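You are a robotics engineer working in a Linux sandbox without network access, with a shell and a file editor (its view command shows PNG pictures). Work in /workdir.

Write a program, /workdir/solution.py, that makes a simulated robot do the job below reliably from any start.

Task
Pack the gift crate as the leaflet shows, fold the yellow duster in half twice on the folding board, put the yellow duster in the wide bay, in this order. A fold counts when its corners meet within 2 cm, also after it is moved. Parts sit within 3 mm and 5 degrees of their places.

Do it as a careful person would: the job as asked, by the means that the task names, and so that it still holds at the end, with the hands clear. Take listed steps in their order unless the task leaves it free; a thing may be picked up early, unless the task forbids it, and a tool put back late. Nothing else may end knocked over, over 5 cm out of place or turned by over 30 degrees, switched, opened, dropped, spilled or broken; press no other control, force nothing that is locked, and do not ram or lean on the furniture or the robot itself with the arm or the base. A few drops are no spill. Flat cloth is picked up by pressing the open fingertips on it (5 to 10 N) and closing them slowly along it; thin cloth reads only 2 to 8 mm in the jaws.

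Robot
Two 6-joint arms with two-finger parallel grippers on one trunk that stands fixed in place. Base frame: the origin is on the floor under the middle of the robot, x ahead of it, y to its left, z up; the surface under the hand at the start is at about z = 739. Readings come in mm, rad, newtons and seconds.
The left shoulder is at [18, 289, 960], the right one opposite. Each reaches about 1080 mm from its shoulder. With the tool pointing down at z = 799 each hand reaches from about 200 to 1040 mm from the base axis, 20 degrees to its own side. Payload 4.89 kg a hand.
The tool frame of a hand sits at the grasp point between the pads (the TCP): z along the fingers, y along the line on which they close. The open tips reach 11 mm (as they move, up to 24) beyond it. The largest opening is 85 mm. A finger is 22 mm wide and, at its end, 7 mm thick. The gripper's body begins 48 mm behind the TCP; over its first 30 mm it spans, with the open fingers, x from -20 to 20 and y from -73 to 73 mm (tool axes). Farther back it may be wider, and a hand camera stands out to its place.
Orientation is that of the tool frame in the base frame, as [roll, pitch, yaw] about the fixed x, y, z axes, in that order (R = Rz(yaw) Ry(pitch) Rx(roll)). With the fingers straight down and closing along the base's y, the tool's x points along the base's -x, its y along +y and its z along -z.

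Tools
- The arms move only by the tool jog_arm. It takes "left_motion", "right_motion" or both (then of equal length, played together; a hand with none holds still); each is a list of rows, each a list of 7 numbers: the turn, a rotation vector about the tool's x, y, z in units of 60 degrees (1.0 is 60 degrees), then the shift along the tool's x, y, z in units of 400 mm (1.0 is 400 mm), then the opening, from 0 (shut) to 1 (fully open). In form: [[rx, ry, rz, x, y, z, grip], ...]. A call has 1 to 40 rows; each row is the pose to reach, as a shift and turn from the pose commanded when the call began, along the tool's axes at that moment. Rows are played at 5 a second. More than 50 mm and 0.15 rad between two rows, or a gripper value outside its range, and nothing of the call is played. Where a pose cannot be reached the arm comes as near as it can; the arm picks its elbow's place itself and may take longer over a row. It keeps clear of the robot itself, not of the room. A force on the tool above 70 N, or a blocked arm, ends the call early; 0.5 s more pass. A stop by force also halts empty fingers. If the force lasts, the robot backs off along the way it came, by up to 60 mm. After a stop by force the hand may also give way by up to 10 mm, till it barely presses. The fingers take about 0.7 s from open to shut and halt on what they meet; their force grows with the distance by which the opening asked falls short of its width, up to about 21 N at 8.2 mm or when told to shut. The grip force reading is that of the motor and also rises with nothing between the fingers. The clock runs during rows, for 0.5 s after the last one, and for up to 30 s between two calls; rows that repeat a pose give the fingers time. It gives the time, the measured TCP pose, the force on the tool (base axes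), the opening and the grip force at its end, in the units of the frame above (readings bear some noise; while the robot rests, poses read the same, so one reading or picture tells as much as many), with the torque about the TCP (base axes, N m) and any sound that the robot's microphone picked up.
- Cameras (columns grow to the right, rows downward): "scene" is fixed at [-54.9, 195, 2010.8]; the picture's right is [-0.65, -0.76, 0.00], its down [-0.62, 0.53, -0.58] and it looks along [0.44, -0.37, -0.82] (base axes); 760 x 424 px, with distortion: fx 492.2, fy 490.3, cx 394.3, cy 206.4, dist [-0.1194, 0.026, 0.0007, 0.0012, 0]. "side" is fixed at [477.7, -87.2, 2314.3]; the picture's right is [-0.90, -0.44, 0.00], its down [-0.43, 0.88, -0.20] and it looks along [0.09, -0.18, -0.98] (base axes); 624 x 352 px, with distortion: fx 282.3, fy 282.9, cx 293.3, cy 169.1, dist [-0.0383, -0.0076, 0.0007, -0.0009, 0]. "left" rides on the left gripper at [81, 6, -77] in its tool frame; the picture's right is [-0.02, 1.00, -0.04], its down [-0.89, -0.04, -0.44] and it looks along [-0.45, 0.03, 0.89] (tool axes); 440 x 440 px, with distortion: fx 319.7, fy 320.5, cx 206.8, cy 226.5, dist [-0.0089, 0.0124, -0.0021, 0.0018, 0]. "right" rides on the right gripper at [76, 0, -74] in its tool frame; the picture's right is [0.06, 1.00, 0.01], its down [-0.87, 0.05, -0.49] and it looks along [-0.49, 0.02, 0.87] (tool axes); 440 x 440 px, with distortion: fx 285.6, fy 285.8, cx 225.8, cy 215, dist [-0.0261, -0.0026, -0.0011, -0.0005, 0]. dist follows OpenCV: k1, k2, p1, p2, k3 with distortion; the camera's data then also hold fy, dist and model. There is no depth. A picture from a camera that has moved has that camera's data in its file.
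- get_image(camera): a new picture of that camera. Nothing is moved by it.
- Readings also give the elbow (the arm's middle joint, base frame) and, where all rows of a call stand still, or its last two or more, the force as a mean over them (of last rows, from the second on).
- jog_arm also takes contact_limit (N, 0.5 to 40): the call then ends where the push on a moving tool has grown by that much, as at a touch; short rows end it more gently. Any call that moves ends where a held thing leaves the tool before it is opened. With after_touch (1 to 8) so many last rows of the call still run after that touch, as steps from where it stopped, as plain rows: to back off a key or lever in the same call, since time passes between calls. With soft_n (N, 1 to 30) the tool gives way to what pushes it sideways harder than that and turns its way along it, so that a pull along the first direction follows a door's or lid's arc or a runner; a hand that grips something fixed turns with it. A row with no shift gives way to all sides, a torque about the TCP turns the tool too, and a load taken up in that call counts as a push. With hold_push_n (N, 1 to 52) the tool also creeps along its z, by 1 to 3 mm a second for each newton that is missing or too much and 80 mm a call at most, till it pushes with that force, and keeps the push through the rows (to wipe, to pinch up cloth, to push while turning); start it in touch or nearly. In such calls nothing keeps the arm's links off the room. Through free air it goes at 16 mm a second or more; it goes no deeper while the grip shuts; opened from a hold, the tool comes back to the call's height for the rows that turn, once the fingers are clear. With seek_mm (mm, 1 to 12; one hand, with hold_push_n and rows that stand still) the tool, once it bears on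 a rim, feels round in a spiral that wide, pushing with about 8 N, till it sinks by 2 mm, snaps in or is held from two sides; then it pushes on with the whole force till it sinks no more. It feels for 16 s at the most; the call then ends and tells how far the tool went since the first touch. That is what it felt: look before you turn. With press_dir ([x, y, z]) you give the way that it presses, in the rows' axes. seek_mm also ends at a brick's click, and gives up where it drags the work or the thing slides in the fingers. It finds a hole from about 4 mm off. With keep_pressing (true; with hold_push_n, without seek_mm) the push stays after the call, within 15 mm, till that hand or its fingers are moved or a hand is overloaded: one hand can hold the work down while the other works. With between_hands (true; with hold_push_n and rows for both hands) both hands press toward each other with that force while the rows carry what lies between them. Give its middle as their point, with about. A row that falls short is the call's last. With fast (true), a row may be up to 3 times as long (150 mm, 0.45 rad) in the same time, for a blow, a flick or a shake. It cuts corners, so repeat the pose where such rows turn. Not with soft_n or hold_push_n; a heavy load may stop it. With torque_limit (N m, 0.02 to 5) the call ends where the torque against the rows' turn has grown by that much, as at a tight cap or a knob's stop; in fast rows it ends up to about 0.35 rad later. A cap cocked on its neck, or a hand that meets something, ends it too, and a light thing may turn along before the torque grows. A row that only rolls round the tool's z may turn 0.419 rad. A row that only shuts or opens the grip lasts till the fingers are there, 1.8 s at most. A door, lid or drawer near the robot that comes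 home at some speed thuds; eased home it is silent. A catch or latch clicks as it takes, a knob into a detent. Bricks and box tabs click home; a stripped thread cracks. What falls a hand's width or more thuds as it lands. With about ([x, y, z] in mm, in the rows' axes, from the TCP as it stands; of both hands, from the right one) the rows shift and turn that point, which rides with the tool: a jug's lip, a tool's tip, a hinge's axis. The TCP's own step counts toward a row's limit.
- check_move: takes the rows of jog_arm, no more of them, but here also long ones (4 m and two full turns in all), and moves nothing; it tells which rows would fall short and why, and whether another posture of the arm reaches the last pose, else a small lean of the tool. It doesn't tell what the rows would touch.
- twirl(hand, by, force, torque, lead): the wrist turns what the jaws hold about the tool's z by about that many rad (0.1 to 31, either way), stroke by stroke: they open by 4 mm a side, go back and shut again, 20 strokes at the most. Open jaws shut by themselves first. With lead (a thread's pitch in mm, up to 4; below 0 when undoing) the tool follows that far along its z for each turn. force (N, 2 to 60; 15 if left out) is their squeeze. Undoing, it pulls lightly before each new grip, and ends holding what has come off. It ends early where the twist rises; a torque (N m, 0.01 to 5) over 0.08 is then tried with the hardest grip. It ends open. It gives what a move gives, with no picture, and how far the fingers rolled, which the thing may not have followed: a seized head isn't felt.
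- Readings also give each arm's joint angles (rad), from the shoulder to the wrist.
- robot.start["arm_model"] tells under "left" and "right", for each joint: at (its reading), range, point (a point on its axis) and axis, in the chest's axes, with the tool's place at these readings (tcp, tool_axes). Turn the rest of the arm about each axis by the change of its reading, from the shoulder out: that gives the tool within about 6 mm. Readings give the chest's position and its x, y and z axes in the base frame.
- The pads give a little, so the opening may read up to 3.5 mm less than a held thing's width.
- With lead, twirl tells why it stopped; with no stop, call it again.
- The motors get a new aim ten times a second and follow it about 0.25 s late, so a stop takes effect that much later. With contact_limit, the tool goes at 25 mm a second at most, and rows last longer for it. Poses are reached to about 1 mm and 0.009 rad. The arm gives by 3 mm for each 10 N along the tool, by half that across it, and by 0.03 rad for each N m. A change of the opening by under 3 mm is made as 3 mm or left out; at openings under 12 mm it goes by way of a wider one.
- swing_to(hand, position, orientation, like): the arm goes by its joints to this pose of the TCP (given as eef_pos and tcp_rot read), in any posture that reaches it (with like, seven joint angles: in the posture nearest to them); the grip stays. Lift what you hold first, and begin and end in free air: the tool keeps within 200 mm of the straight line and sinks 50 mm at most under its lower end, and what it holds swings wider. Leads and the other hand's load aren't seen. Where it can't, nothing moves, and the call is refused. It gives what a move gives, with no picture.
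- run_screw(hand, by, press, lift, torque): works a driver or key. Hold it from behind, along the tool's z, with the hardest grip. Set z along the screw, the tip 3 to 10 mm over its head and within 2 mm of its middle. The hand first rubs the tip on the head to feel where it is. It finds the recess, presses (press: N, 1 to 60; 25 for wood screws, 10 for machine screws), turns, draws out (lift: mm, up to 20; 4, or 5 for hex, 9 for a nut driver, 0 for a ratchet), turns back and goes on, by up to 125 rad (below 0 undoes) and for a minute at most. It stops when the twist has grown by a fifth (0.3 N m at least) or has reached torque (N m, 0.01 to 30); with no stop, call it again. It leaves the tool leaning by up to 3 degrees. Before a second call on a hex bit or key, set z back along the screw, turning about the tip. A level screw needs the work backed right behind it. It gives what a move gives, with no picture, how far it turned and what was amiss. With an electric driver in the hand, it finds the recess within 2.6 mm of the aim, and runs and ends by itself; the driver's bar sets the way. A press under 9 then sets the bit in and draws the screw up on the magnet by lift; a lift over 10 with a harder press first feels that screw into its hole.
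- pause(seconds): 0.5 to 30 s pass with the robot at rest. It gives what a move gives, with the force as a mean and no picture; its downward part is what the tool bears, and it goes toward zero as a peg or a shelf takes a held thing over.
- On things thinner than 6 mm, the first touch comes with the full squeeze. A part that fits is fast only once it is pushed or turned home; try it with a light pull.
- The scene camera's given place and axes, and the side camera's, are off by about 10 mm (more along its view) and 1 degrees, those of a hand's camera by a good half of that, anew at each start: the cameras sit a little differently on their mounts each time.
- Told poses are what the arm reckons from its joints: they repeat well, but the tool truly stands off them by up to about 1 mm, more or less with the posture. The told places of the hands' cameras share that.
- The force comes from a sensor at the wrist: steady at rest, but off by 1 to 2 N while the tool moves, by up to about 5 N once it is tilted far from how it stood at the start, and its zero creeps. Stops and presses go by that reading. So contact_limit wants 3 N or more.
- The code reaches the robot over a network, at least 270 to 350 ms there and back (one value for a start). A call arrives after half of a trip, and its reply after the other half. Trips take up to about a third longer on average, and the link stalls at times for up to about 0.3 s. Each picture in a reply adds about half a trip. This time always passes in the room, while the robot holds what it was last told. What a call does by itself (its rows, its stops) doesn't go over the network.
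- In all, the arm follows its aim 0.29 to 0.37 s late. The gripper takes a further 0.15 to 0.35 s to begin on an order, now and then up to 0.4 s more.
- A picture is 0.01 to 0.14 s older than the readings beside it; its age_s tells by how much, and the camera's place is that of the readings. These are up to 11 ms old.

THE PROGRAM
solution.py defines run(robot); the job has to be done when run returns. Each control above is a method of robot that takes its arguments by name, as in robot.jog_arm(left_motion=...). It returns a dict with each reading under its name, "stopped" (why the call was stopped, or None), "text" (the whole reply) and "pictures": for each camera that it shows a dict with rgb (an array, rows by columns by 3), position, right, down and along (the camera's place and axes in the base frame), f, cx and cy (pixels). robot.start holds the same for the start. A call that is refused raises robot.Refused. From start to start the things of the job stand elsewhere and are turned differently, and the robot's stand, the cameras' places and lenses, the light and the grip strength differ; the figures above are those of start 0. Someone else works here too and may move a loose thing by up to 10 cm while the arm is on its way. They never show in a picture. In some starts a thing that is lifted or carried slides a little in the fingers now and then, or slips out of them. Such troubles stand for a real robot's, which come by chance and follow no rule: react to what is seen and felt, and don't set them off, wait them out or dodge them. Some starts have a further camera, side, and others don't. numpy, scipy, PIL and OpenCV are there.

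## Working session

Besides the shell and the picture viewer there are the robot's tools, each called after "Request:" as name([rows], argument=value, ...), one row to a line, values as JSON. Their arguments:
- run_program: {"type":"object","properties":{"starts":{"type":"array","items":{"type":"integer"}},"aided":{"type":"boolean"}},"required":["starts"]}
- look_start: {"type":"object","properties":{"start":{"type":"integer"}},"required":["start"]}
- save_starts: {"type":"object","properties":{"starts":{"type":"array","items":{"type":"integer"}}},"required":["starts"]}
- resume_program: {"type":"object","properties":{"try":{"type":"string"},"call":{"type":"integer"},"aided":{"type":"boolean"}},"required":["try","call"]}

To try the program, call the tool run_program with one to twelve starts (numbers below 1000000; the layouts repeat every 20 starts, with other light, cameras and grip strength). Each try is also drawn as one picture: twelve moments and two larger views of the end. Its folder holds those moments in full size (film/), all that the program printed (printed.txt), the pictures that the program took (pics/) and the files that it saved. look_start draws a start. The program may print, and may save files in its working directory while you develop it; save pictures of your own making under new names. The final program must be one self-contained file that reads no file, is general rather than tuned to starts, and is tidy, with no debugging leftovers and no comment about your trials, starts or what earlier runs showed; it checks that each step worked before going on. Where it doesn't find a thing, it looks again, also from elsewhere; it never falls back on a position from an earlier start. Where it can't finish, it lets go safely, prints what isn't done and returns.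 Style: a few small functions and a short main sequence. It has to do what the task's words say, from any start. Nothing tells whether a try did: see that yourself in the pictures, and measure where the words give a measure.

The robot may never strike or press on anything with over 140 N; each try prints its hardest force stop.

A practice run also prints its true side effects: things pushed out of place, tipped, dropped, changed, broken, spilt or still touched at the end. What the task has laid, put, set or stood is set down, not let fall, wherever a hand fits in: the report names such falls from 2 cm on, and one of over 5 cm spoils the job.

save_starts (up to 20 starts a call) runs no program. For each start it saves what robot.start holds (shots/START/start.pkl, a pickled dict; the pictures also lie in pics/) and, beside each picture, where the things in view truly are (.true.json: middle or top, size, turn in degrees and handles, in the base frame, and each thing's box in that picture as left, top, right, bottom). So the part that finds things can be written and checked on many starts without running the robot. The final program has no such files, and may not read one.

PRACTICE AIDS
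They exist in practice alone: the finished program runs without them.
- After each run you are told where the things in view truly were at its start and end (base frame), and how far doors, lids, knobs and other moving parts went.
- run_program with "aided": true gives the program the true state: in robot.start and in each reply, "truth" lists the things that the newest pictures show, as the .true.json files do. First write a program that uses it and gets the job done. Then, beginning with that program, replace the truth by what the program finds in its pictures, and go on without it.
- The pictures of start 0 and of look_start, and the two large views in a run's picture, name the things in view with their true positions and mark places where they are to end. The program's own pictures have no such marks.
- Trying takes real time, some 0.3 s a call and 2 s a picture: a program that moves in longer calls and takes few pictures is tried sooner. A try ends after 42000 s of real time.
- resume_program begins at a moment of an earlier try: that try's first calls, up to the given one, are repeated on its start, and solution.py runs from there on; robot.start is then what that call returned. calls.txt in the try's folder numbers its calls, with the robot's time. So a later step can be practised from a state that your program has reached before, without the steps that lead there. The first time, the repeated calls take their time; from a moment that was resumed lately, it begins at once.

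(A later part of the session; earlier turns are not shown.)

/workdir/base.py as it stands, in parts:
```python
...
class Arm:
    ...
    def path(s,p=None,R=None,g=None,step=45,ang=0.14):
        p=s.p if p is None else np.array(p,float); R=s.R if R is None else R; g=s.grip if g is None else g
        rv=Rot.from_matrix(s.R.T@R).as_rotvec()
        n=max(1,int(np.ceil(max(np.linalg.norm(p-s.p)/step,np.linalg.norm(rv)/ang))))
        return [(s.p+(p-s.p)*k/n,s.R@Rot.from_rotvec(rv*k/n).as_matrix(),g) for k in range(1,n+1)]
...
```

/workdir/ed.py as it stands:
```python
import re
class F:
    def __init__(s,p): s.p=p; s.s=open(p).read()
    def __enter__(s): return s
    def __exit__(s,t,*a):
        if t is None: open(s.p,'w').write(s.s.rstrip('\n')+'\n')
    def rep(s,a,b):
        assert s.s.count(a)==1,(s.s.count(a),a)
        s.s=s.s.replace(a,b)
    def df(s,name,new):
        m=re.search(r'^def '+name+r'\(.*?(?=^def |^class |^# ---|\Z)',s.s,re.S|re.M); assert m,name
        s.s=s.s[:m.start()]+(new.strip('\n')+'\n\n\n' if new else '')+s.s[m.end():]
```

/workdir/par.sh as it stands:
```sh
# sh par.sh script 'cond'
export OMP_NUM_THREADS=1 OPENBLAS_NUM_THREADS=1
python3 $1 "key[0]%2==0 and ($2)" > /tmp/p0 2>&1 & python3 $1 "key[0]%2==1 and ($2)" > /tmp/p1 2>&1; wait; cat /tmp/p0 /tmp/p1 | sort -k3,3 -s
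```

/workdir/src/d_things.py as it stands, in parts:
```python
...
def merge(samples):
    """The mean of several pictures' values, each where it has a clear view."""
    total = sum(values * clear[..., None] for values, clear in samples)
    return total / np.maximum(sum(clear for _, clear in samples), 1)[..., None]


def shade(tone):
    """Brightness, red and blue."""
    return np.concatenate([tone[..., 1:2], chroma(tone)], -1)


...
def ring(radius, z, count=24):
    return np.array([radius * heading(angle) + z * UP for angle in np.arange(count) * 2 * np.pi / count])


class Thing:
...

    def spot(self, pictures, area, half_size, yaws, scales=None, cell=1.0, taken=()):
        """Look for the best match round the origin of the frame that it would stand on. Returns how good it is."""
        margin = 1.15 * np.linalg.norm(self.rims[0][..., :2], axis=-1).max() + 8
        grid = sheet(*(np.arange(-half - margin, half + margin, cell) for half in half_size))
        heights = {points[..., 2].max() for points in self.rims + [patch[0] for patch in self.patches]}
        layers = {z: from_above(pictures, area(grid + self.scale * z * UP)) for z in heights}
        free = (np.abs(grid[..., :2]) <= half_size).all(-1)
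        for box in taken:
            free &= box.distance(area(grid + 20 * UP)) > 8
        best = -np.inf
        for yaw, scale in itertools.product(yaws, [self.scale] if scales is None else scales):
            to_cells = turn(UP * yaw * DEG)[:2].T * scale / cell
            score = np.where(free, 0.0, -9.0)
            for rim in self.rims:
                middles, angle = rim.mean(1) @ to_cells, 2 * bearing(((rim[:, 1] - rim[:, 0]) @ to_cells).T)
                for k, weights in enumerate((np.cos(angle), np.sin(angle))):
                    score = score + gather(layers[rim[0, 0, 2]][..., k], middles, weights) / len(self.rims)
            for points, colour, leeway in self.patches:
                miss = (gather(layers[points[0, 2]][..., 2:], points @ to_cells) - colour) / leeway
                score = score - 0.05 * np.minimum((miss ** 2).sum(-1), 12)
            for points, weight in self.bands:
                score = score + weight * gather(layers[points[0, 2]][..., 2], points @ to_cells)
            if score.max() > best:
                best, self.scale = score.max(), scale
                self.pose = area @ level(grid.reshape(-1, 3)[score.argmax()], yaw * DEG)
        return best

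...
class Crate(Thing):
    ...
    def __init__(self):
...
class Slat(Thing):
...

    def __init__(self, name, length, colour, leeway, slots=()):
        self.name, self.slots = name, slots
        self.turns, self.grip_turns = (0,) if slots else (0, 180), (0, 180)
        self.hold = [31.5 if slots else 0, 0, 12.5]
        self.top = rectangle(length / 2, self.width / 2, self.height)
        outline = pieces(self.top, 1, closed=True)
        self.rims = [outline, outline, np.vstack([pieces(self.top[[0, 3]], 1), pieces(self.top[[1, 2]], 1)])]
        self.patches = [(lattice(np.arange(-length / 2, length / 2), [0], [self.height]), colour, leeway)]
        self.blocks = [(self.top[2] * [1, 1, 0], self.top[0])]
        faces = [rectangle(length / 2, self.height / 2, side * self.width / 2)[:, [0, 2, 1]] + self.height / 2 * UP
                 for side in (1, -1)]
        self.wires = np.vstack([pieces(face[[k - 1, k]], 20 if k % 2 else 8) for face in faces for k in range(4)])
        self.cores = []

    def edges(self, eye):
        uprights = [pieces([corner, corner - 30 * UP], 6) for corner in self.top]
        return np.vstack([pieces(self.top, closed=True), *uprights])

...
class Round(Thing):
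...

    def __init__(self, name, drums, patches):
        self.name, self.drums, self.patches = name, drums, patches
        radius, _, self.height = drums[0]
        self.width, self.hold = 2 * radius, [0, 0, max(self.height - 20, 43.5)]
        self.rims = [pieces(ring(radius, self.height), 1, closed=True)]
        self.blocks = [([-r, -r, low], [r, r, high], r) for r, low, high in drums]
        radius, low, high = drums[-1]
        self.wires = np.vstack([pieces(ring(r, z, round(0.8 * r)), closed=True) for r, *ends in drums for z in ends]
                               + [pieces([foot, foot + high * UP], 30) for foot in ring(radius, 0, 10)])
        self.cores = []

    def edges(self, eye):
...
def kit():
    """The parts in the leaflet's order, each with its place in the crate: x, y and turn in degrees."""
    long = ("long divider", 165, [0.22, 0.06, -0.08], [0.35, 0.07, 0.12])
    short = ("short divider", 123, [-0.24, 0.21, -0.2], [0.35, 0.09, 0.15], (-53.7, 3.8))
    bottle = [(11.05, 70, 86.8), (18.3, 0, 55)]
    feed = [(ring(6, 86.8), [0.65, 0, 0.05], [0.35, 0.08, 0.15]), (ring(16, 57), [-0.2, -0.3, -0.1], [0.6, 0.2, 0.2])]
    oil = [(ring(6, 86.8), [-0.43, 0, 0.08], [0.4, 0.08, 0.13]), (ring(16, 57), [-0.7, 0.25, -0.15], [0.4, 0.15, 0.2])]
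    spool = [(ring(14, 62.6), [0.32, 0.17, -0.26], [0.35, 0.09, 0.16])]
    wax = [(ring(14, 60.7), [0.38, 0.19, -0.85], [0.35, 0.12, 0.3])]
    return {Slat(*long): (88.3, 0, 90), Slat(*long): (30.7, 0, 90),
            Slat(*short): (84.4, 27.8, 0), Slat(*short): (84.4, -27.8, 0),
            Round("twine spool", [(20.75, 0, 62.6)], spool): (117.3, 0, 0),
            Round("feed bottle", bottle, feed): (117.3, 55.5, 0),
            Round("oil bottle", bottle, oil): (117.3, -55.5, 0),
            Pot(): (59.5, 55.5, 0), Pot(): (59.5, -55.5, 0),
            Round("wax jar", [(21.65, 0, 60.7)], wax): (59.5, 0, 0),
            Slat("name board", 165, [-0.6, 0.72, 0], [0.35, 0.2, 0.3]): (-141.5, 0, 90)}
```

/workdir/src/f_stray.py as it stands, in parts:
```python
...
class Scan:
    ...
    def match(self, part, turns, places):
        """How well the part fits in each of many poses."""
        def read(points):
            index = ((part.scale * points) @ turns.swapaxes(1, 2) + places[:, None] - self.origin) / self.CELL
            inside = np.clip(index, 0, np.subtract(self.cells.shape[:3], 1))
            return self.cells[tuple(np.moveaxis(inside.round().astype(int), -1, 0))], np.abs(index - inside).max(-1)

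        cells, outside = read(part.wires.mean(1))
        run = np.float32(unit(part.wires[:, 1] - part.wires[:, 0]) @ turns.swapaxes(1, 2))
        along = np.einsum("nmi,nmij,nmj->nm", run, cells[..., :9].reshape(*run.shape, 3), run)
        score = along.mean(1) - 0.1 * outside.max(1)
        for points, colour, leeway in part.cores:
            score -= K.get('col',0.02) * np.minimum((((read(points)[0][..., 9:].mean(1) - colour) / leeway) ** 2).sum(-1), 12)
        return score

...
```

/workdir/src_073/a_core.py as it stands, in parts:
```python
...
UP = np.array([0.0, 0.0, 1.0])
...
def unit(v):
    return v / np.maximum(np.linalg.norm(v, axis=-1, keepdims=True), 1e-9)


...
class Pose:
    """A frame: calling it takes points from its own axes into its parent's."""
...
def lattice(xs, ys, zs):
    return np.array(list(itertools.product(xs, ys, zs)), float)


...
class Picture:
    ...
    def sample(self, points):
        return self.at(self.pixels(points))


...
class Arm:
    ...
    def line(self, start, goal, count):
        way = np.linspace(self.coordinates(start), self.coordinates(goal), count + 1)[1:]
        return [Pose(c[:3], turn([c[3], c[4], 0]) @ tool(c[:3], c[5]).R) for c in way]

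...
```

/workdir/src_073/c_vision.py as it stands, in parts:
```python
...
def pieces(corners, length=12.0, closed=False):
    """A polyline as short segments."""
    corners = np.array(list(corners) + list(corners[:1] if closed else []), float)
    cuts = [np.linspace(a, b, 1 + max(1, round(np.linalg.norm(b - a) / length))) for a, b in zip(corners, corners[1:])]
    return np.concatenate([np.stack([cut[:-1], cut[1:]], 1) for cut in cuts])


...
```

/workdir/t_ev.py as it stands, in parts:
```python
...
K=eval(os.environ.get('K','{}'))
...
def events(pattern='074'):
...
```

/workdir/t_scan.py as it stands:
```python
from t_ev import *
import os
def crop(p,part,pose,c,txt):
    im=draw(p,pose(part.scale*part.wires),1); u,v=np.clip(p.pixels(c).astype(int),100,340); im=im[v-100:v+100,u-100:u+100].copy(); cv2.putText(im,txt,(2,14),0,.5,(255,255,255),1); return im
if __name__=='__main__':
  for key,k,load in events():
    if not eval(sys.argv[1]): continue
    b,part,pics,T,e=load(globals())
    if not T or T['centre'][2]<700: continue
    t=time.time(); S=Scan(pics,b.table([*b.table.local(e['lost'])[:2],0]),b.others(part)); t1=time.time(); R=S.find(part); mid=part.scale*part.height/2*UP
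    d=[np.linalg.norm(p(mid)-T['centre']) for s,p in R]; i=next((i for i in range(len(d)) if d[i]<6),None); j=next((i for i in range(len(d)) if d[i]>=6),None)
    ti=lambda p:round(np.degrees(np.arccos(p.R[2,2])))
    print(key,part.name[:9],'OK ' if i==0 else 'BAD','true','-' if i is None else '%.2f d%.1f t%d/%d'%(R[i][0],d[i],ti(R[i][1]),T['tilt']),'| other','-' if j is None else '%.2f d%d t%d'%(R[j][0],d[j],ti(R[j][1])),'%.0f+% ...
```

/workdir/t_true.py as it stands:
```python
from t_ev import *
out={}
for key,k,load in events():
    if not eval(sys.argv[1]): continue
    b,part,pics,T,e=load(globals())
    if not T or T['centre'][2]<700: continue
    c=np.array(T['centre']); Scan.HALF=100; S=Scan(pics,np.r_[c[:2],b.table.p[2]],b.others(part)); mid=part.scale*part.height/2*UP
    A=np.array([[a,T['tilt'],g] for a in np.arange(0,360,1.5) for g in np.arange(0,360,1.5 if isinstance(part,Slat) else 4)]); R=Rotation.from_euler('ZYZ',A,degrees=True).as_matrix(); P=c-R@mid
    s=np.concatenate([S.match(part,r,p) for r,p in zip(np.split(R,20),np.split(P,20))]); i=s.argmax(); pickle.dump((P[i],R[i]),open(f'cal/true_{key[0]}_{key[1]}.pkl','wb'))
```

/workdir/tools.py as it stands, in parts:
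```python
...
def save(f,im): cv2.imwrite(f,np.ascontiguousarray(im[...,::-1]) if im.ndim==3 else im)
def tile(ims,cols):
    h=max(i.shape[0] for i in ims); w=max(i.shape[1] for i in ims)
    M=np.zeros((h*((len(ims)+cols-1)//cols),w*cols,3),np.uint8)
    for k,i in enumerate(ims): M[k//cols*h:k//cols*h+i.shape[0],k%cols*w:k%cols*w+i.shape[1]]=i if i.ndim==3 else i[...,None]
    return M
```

View /workdir/v/a.png

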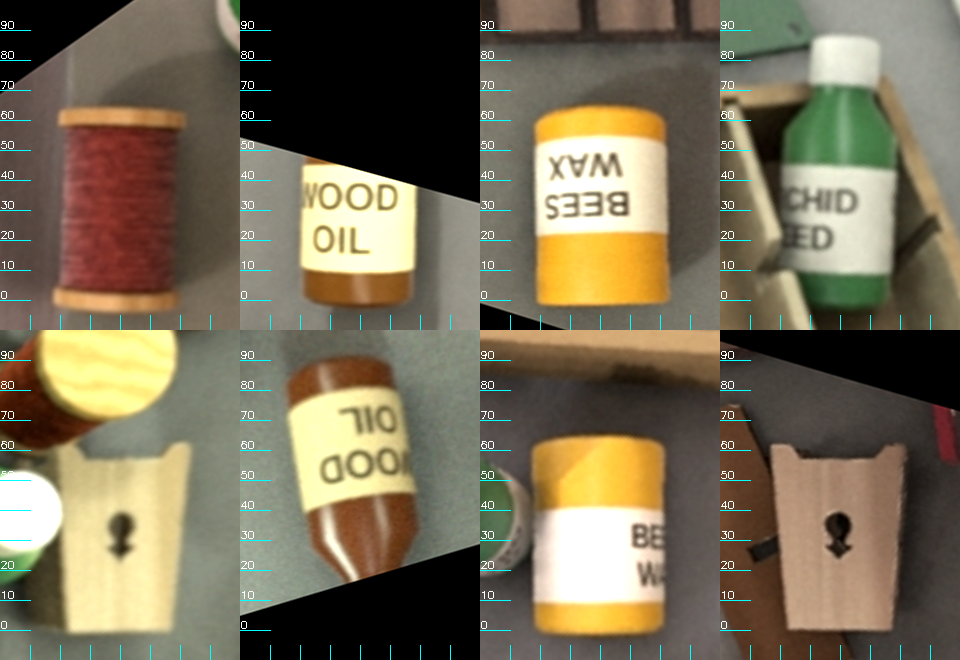

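```bash
cd /workdir && python3 - <<'EOF'
from ed import F
with F('src/d_things.py') as f:
    f.rep('''        self.wires = np.vstack([pieces(face[[k - 1, k]], 20 if k % 2 else 8) for face in faces for k in range(4)])
        self.cores = []
''','''        self.wires = np.vstack([pieces(face[[k - 1, k]], 20 if k % 2 else 8) for face in faces for k in range(4)])
        self.skins = [(lattice(np.linspace(-0.42, 0.42, 5) * length, [-2, 2], [5, 34]), face_colour)]

    def outward(self, points):
        return unit(np.trunc(1.35 * ((points - self.height / 2 * UP) / (self.top[0] * [1.3, 1, 0.65]))))
''')
    f.rep("def __init__(self, name, length, colour, leeway, slots=()):","def __init__(self, name, length, colour, leeway, face_colour, slots=()):")
    f.rep('''    def __init__(self, name, drums, patches):''','''    def __init__(self, name, drums, patches, band, colours):''')
    f.rep('''        radius, low, high = drums[-1]
        self.wires = np.vstack([pieces(ring(r, z, round(0.8 * r)), closed=True) for r, *ends in drums for z in ends]
                               + [pieces([foot, foot + high * UP], 30) for foot in ring(radius, 0, 10)])
        self.cores = []
''','''        radius, _, shoulder = drums[-1]
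        hoops = [ring(r, z, round(0.7 * r)) for r, *ends in drums + [(radius, *band)] for z in ends]
        self.wires = np.vstack([pieces(hoop, closed=True) for hoop in hoops])
        heights = (band[0] + 4, band[1] - 4), (band[0] / 2, (band[1] + shoulder) / 2)
        self.skins = [(np.vstack([ring(radius - 1, z, 8) for z in zs]), colour) for zs, colour in zip(heights, colours)]
''')
    f.rep('''    cores = []
''','''    skins = [(np.vstack([ring(16, 12, 8), ring(18, 45, 8)]), [0, 0.15, -0.2])]
''')
    f.rep('''    def spot(self, pictures, area''','''    def outward(self, points):
        """Which way its surface faces at these points."""
        return unit(unit(points * [1, 1, 0]) + np.trunc(2.3 * (points / self.height - 0.5)) * UP)

    def spot(self, pictures, area''')
    f.rep('''[0.35, 0.07, 0.12])''','''[0.35, 0.07, 0.12], [0, 0, 0])''')
    f.rep('''[0.35, 0.09, 0.15], (-53.7''','''[0.35, 0.09, 0.15], [0, 0, 0], (-53.7''')
    f.rep('''[0.35, 0.2, 0.3])''','''[0.35, 0.2, 0.3], [0, 0, 0])''')
    f.rep('''62.6)], spool)''','''62.6)], spool, (4.5, 58), [[0,0,0]]*2)''')
    f.rep('''bottle, feed)''','''bottle, feed, (9, 43), [[0,0,0]]*2)''')
    f.rep('''bottle, oil)''','''bottle, oil, (9, 43), [[0,0,0]]*2)''')
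    f.rep('''60.7)], wax)''','''60.7)], wax, (8, 39), [[0,0,0]]*2)''')
with F('src/f_stray.py') as f:
    f.rep('''            return self.cells[tuple(np.moveaxis(inside.round().astype(int), -1, 0))], np.abs(index - inside).max(-1)

        cells, outside = read(part.wires.mean(1))''','''            exposure = np.clip(0.5 + turns[:, 2] @ part.outward(points).T, K.get('low',0.15), 1)
            return (self.cells[tuple(np.moveaxis(inside.round().astype(int), -1, 0))],
                    exposure / exposure.sum(1, keepdims=True), np.abs(index - inside).max((1, 2)))

        cells, weights, outside = read(part.wires.mean(1))''')
    f.rep('''        score = along.mean(1) - 0.1 * outside.max(1)
        for points, colour, leeway in part.cores:
            score -= K.get('col',0.02) * np.minimum((((read(points)[0][..., 9:].mean(1) - colour) / leeway) ** 2).sum(-1), 12)
''','''        score = (along * weights).sum(1) - 0.1 * outside
        for points, colour in part.skins:
            cells, weights, _ = read(points)
            miss = (cells[..., 9:] - colour) / ([0.5, 0.08, 0.12] + 0.25 * np.abs(colour))
            score -= K.get('col',0.03) * (np.minimum((miss ** 2).sum(-1), 8) * weights).sum(1)
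''')
EOF
K="dict(col=0)" sh par.sh t_true.py 1; cat > t_col.py <<'EOF'
from t_ev import *
from collections import defaultdict
D=defaultdict(list)
for key,k,load in events():
    f=f'cal/true_{key[0]}_{key[1]}.pkl'
    if not os.path.exists(f): continue
    b,part,pics,T,e=load(globals()); F=Pose(*pickle.load(open(f,'rb')))
    for i,(pts,c) in enumerate(part.skins):
        m=merge([(shade(t-p.owner.grey),ok) for p in pics for t,ok in [p.sample(F(part.scale*pts)[None])]])[0]; w=np.clip(.5+part.outward(pts)@F.R[2],0,1)**2
        D[part.name,i].append(np.r_[w@m/w.sum(),T['tilt']])
for k,v in sorted(D.items()): print(k,' | '.join('%.2f %.2f %.2f t%d'%tuple(x) for x in sorted(v,key=lambda x:x[3])))
EOF
python3 t_col.py
```

```text
('feed bottle', 0) 0.01 -0.28 -0.13 t0 | 0.01 -0.29 -0.21 t0 | -0.00 -0.15 -0.06 t27 | 0.22 -0.01 -0.03 t61
('feed bottle', 1) 0.17 -0.47 -0.20 t0 | -0.08 -0.47 -0.32 t0 | -0.06 -0.46 -0.17 t27 | -0.25 -0.43 -0.37 t61
('long divider', 0) 0.34 0.09 -0.09 t88 | 0.42 0.03 -0.05 t90 | 0.16 0.12 -0.13 t118 | -0.12 0.06 -0.08 t119
('name board', 0) -0.55 0.63 -0.09 t0 | -0.85 0.57 -0.02 t0 | -0.58 0.65 -0.02 t13 | -0.66 0.66 -0.03 t16 | -0.63 0.79 -0.01 t21 | -0.58 0.54 0.05 t25 | -0.69 0.88 0.15 t88 | -0.61 0.86 -0.04 t89 | -0.69 0.77 0.12 t90 | -0.63 0.81 0.06 t93 | -0.75 0.91 0.24 t93
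('oil bottle', 0) -0.57 0.22 -0.22 t0 | 0.34 0.10 -0.11 t54 | 0.46 0.06 -0.17 t90 | -0.15 0.10 -0.05 t90 | 0.03 0.09 -0.19 t90
('oil bottle', 1) -0.79 0.27 -0.22 t0 | -0.58 0.41 -0.14 t54 | -0.23 0.29 -0.35 t90 | 0.12 0.02 -0.03 t90 | -0.83 0.34 -0.22 t90
('seedling pot', 0) -0.43 0.19 -0.22 t0 | -0.37 0.12 -0.18 t0 | -0.29 0.12 -0.13 t0 | -0.30 0.11 -0.05 t0 | -0.66 0.19 -0.14 t0 | 0.11 0.10 -0.10 t43 | 0.22 0.18 -0.21 t47 | 0.25 0.11 -0.16 t49 | -0.06 0.12 -0.14 t86 | 0.28 0.11 -0.18 t86 | 0.37 0.10 -0.18 t86 | 0.17 0.11 -0.10 t88
('short divider', 0) -0.41 0.26 -0.16 t0 | -0.45 0.23 -0.27 t0 | -0.68 0.23 -0.18 t0 | -0.30 0.19 -0.13 t24 | -0.25 0.17 -0.31 t28 | -0.37 0.19 -0.27 t90 | -0.25 0.23 -0.29 t90 | -0.44 0.23 -0.13 t90
('twine spool', 0) -0.26 0.26 -0.13 t0 | -0.62 0.50 -0.02 t90 | -0.83 0.43 0.04 t90 | -0.67 0.42 -0.26 t90 | -0.97 0.38 -0.07 t90 | -0.94 0.52 0.03 t90 | -0.35 0.19 -0.03 t93 | -0.48 0.30 -0.23 t180
('twine spool', 1) 0.15 0.17 -0.17 t0 | 0.15 0.20 -0.25 t90 | -0.11 0.19 -0.17 t90 | 0.09 0.16 -0.34 t90 | -0.16 0.13 -0.23 t90 | -0.06 0.20 -0.18 t90 | -0.04 0.08 -0.06 t93 | 0.06 0.17 -0.27 t180
('wax jar', 0) -0.02 0.10 -0.50 t0 | 0.55 0.06 -0.03 t89 | 0.44 0.01 0.01 t89
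('wax jar', 1) -0.01 0.12 -0.58 t0 | 0.26 0.28 -0.74 t89 | 0.16 0.21 -0.85 t89
```

```bash
cd /workdir && python3 - <<'EOF'
from ed import F
with F('src/d_things.py') as f:
    f.rep("[0.35, 0.07, 0.12], [0, 0, 0]","[0.35, 0.07, 0.12], [0.2, 0.07, -0.09]")
    f.rep("[0.35, 0.09, 0.15], [0, 0, 0]","[0.35, 0.09, 0.15], [-0.38, 0.22, -0.22]")
    f.rep("[0.35, 0.2, 0.3], [0, 0, 0]","[0.35, 0.2, 0.3], [-0.65, 0.73, 0.04]")
    f.rep("(4.5, 58), [[0,0,0]]*2","(4.5, 58), ([-0.7, 0.42, -0.07], [0, 0.17, -0.23])")
    f.rep("feed, (9, 43), [[0,0,0]]*2","feed, (9, 43), ([0.3, -0.03, -0.03], [-0.15, -0.43, -0.27])")
    f.rep("oil, (9, 43), [[0,0,0]]*2","oil, (9, 43), ([0.25, 0.09, -0.16], [-0.7, 0.35, -0.22])")
    f.rep("(8, 39), [[0,0,0]]*2","(8, 39), ([0.45, 0.04, -0.05], [0.2, 0.22, -0.78])")
    f.rep("[0, 0.15, -0.2])]","[0.15, 0.12, -0.15])]")
with F('src/f_stray.py') as f:
    f.rep('''            exposure = np.clip(0.5 + turns[:, 2] @ part.outward(points).T, K.get('low',0.15), 1)
            return (self.cells[tuple(np.moveaxis(inside.round().astype(int), -1, 0))],
                    exposure / exposure.sum(1, keepdims=True), np.abs(index - inside).max((1, 2)))
''','''            exposure = np.clip(0.5 + turns[:, 2] @ part.outward(points).T, K.get('low',0.15), 1.3)
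            return self.cells[tuple(inside.round().astype(int).T)].swapaxes(0, 1), exposure, np.abs(index - inside)
''')
    f.rep('''        score = (along * weights).sum(1) - 0.1 * outside
        for points, colour in part.skins:
            cells, weights, _ = read(points)
            miss = (cells[..., 9:] - colour) / ([0.5, 0.08, 0.12] + 0.25 * np.abs(colour))
            score -= K.get('col',0.03) * (np.minimum((miss ** 2).sum(-1), 8) * weights).sum(1)
        return score
''','''        score = np.average(along, 1, weights) - 0.1 * outside.max((1, 2))
        spots = np.array([[point, colour] for points, colour, *_ in [*part.patches, *part.skins]
                          for point in points[::max(1, len(points) // 12)]])
        cells, weights, _ = read(spots[:, 0])
        miss = (cells[..., 9:] - spots[:, 1]) / ([0.5, 0.06, 0.1] + 0.25 * np.abs(spots[:, 1]))
        return score - K.get('col',0.03) * np.average(np.minimum((miss ** 2).sum(-1), 8), 1, weights ** 3)
''')
EOF
timeout 570 sh par.sh t_scan.py 1
```

```text
(2, 1) feed bott OK  true 0.19 d1.1 t61/61 | other 0.09 d9 t51 2+6s
(1, 1) feed bott OK  true 0.23 d2.2 t3/0 | other 0.17 d6 t9 3+6s
(5, 2) feed bott OK  true 0.27 d0.3 t0/0 | other 0.13 d8 t11 2+6s
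(11, 1) feed bott OK  true 0.24 d0.8 t27/27 | other 0.14 d6 t21 2+6s
(6, 0) long divi OK  true 0.42 d3.4 t85/90 | other 0.27 d7 t88 2+4s
(8, 0) long divi OK  true 0.28 d1.6 t109/119 | other 0.20 d8 t113 2+5s
(3, 0) long divi OK  true 0.47 d0.5 t89/88 | other 0.32 d244 t36 3+4s
(5, 0) long divi OK  true 0.32 d1.7 t108/118 | other 0.23 d7 t70 2+4s
(0, 4) name boar OK  true 0.44 d1.0 t95/93 | other 0.31 d6 t86 3+4s
(2, 4) name boar OK  true 0.43 d0.9 t89/90 | other 0.33 d6 t89 3+4s
(4, 4) name boar OK  true 0.43 d2.0 t90/89 | other 0.27 d6 t85 3+4s
(6, 4) name boar OK  true 0.24 d1.0 t1/0 | other 0.23 d8 t1 2+4s
(8, 4) name boar OK  true 0.16 d2.3 t159/25 | other 0.16 d9 t156 3+4s
(10, 4) name boar OK  true 0.24 d2.4 t14/13 | other 0.22 d7 t16 3+4s
(3, 4) name boar OK  true 0.35 d1.4 t91/88 | other 0.26 d6 t88 3+4s
(5, 4) name boar OK  true 0.27 d0.5 t160/21 | other 0.24 d6 t20 3+4s
(7, 4) name boar OK  true 0.25 d4.8 t3/0 | other 0.23 d7 t14 2+4s
(9, 4) name boar OK  true 0.38 d1.6 t87/93 | other 0.26 d7 t97 3+4s
(11, 4) name boar OK  true 0.26 d1.8 t16/16 | other 0.24 d6 t16 3+4s
(4, 1) oil bottl OK  true 0.21 d2.6 t92/90 | other 0.16 d32 t88 2+6s
(6, 3) oil bottl OK  true 0.19 d2.3 t54/54 | other 0.09 d6 t66 3+6s
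(1, 2) oil bottl OK  true 0.16 d2.3 t89/90 | other 0.13 d32 t90 2+6s
(5, 3) oil bottl OK  true 0.28 d1.3 t0/0 | other 0.20 d63 t2 2+5s
(7, 2) oil bottl BAD true 0.12 d2.4 t86/90 | other 0.15 d289 t117 2+6s
(0, 2) seedling  BAD true 0.18 d5.5 t176/0 | other 0.19 d6 t170 3+4s
(0, 3) seedling  BAD true 0.17 d3.2 t43/47 | other 0.18 d120 t172 3+4s
(2, 2) seedling  OK  true 0.32 d0.6 t86/86 | other 0.20 d6 t86 2+4s
(4, 3) seedling  OK  true 0.22 d3.7 t179/0 | other 0.20 d7 t4 2+4s
(6, 2) seedling  BAD true 0.20 d2.1 t1/0 | other 0.27 d203 t103 2+4s
(10, 2) seedling  OK  true 0.27 d2.6 t85/86 | other 0.19 d6 t90 2+4s
(3, 1) seedling  OK  true 0.35 d1.7 t84/86 | other 0.23 d6 t94 3+4s
(3, 3) seedling  BAD true 0.22 d4.0 t2/0 | other 0.30 d251 t77 3+4s
(5, 1) seedling  OK  true 0.19 d1.1 t47/49 | other 0.13 d30 t60 2+4s
(7, 1) seedling  OK  true 0.18 d3.3 t5/0 | other 0.17 d8 t11 2+4s
(9, 1) seedling  OK  true 0.36 d1.2 t87/88 | other 0.23 d6 t78 2+4s
(11, 3) seedling  OK  true 0.18 d1.1 t39/43 | other 0.15 d243 t103 3+4s
(0, 0) short div BAD true 0.25 d4.7 t171/0 | other 0.26 d7 t171 3+4s
(2, 0) short div OK  true 0.39 d0.6 t91/90 | other 0.29 d134 t90 2+4s
(4, 0) short div OK  true 0.26 d5.1 t176/0 | other 0.25 d7 t177 3+4s
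(10, 0) short div OK  true 0.28 d1.1 t90/90 | other 0.19 d142 t98 2+4s
(1, 0) short div BAD true 0.26 d1.7 t23/24 | other 0.28 d230 t74 3+4s
(7, 0) short div OK  true 0.40 d1.2 t97/90 | other 0.31 d7 t107 3+4s
(9, 0) short div BAD true 0.25 d5.4 t18/0 | other 0.31 d231 t131 2+4s
(11, 0) short div OK  true 0.24 d2.4 t154/28 | other 0.22 d209 t142 2+4s
(0, 1) twine spo OK  true 0.24 d0.9 t90/90 | other 0.12 d89 t179 3+5s
(2, 3) twine spo OK  true 0.25 d1.1 t90/90 | other 0.17 d6 t83 3+5s
(4, 2) twine spo OK  true 0.35 d1.4 t1/0 | other 0.30 d7 t10 2+5s
(8, 1) twine spo BAD true - | other 0.11 d469 t53 2+5s
(10, 3) twine spo OK  true 0.18 d1.9 t89/90 | other 0.10 d8 t101 3+5s
(3, 2) twine spo OK  true 0.18 d1.4 t90/90 | other 0.09 d307 t52 3+5s
(7, 3) twine spo OK  true 0.31 d1.2 t4/180 | other 0.28 d7 t12 2+5s
(9, 2) twine spo OK  true 0.23 d1.4 t89/90 | other 0.14 d6 t101 3+5s
(8, 3) wax jar OK  true 0.29 d0.8 t89/89 | other 0.15 d6 t81 3+5s
(1, 3) wax jar OK  true 0.30 d0.8 t90/89 | other 0.21 d6 t100 2+5s
(9, 3) wax jar OK  true 0.32 d1.0 t1/0 | other 0.23 d6 t12 3+5s
```

```bash
cd /workdir && cat > t_face.py <<'EOF'
from t_ev import *
ims=[]
for key,k,load in events():
    if key not in [(0,4),(2,4),(4,4),(9,4),(3,4),(6,0),(3,0),(7,0),(2,0),(10,0)]: continue
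    b,part,pics,T,e=load(globals()); F=Pose(*pickle.load(open(f'cal/true_{key[0]}_{key[1]}.pkl','rb'))); s=np.sign(F.R[2,1])
    g=np.arange(45,-6,-1/3)[:,None,None]*UP+np.arange(-90,90,1/3)[None,:,None]*np.array([-s,0,0])+[0,s*2.6,0]
    im=np.exp(merge([p.sample(F(g*part.scale)) for p in pics]))-12; im=np.uint8(np.clip(im*1.4,0,255))
    for z in range(0,40,10): cv2.line(im,(0,135-3*z),(15,135-3*z),(0,255,255))
    for x in range(-80,81,10): cv2.line(im,(270+3*x,143-5*(x%40==0)),(270+3*x,153),(0,255,255))
    ims.append(im)
save('v/a.png',tile(ims,2))
EOF
python3 t_face.py
```

```text
(no output)
```

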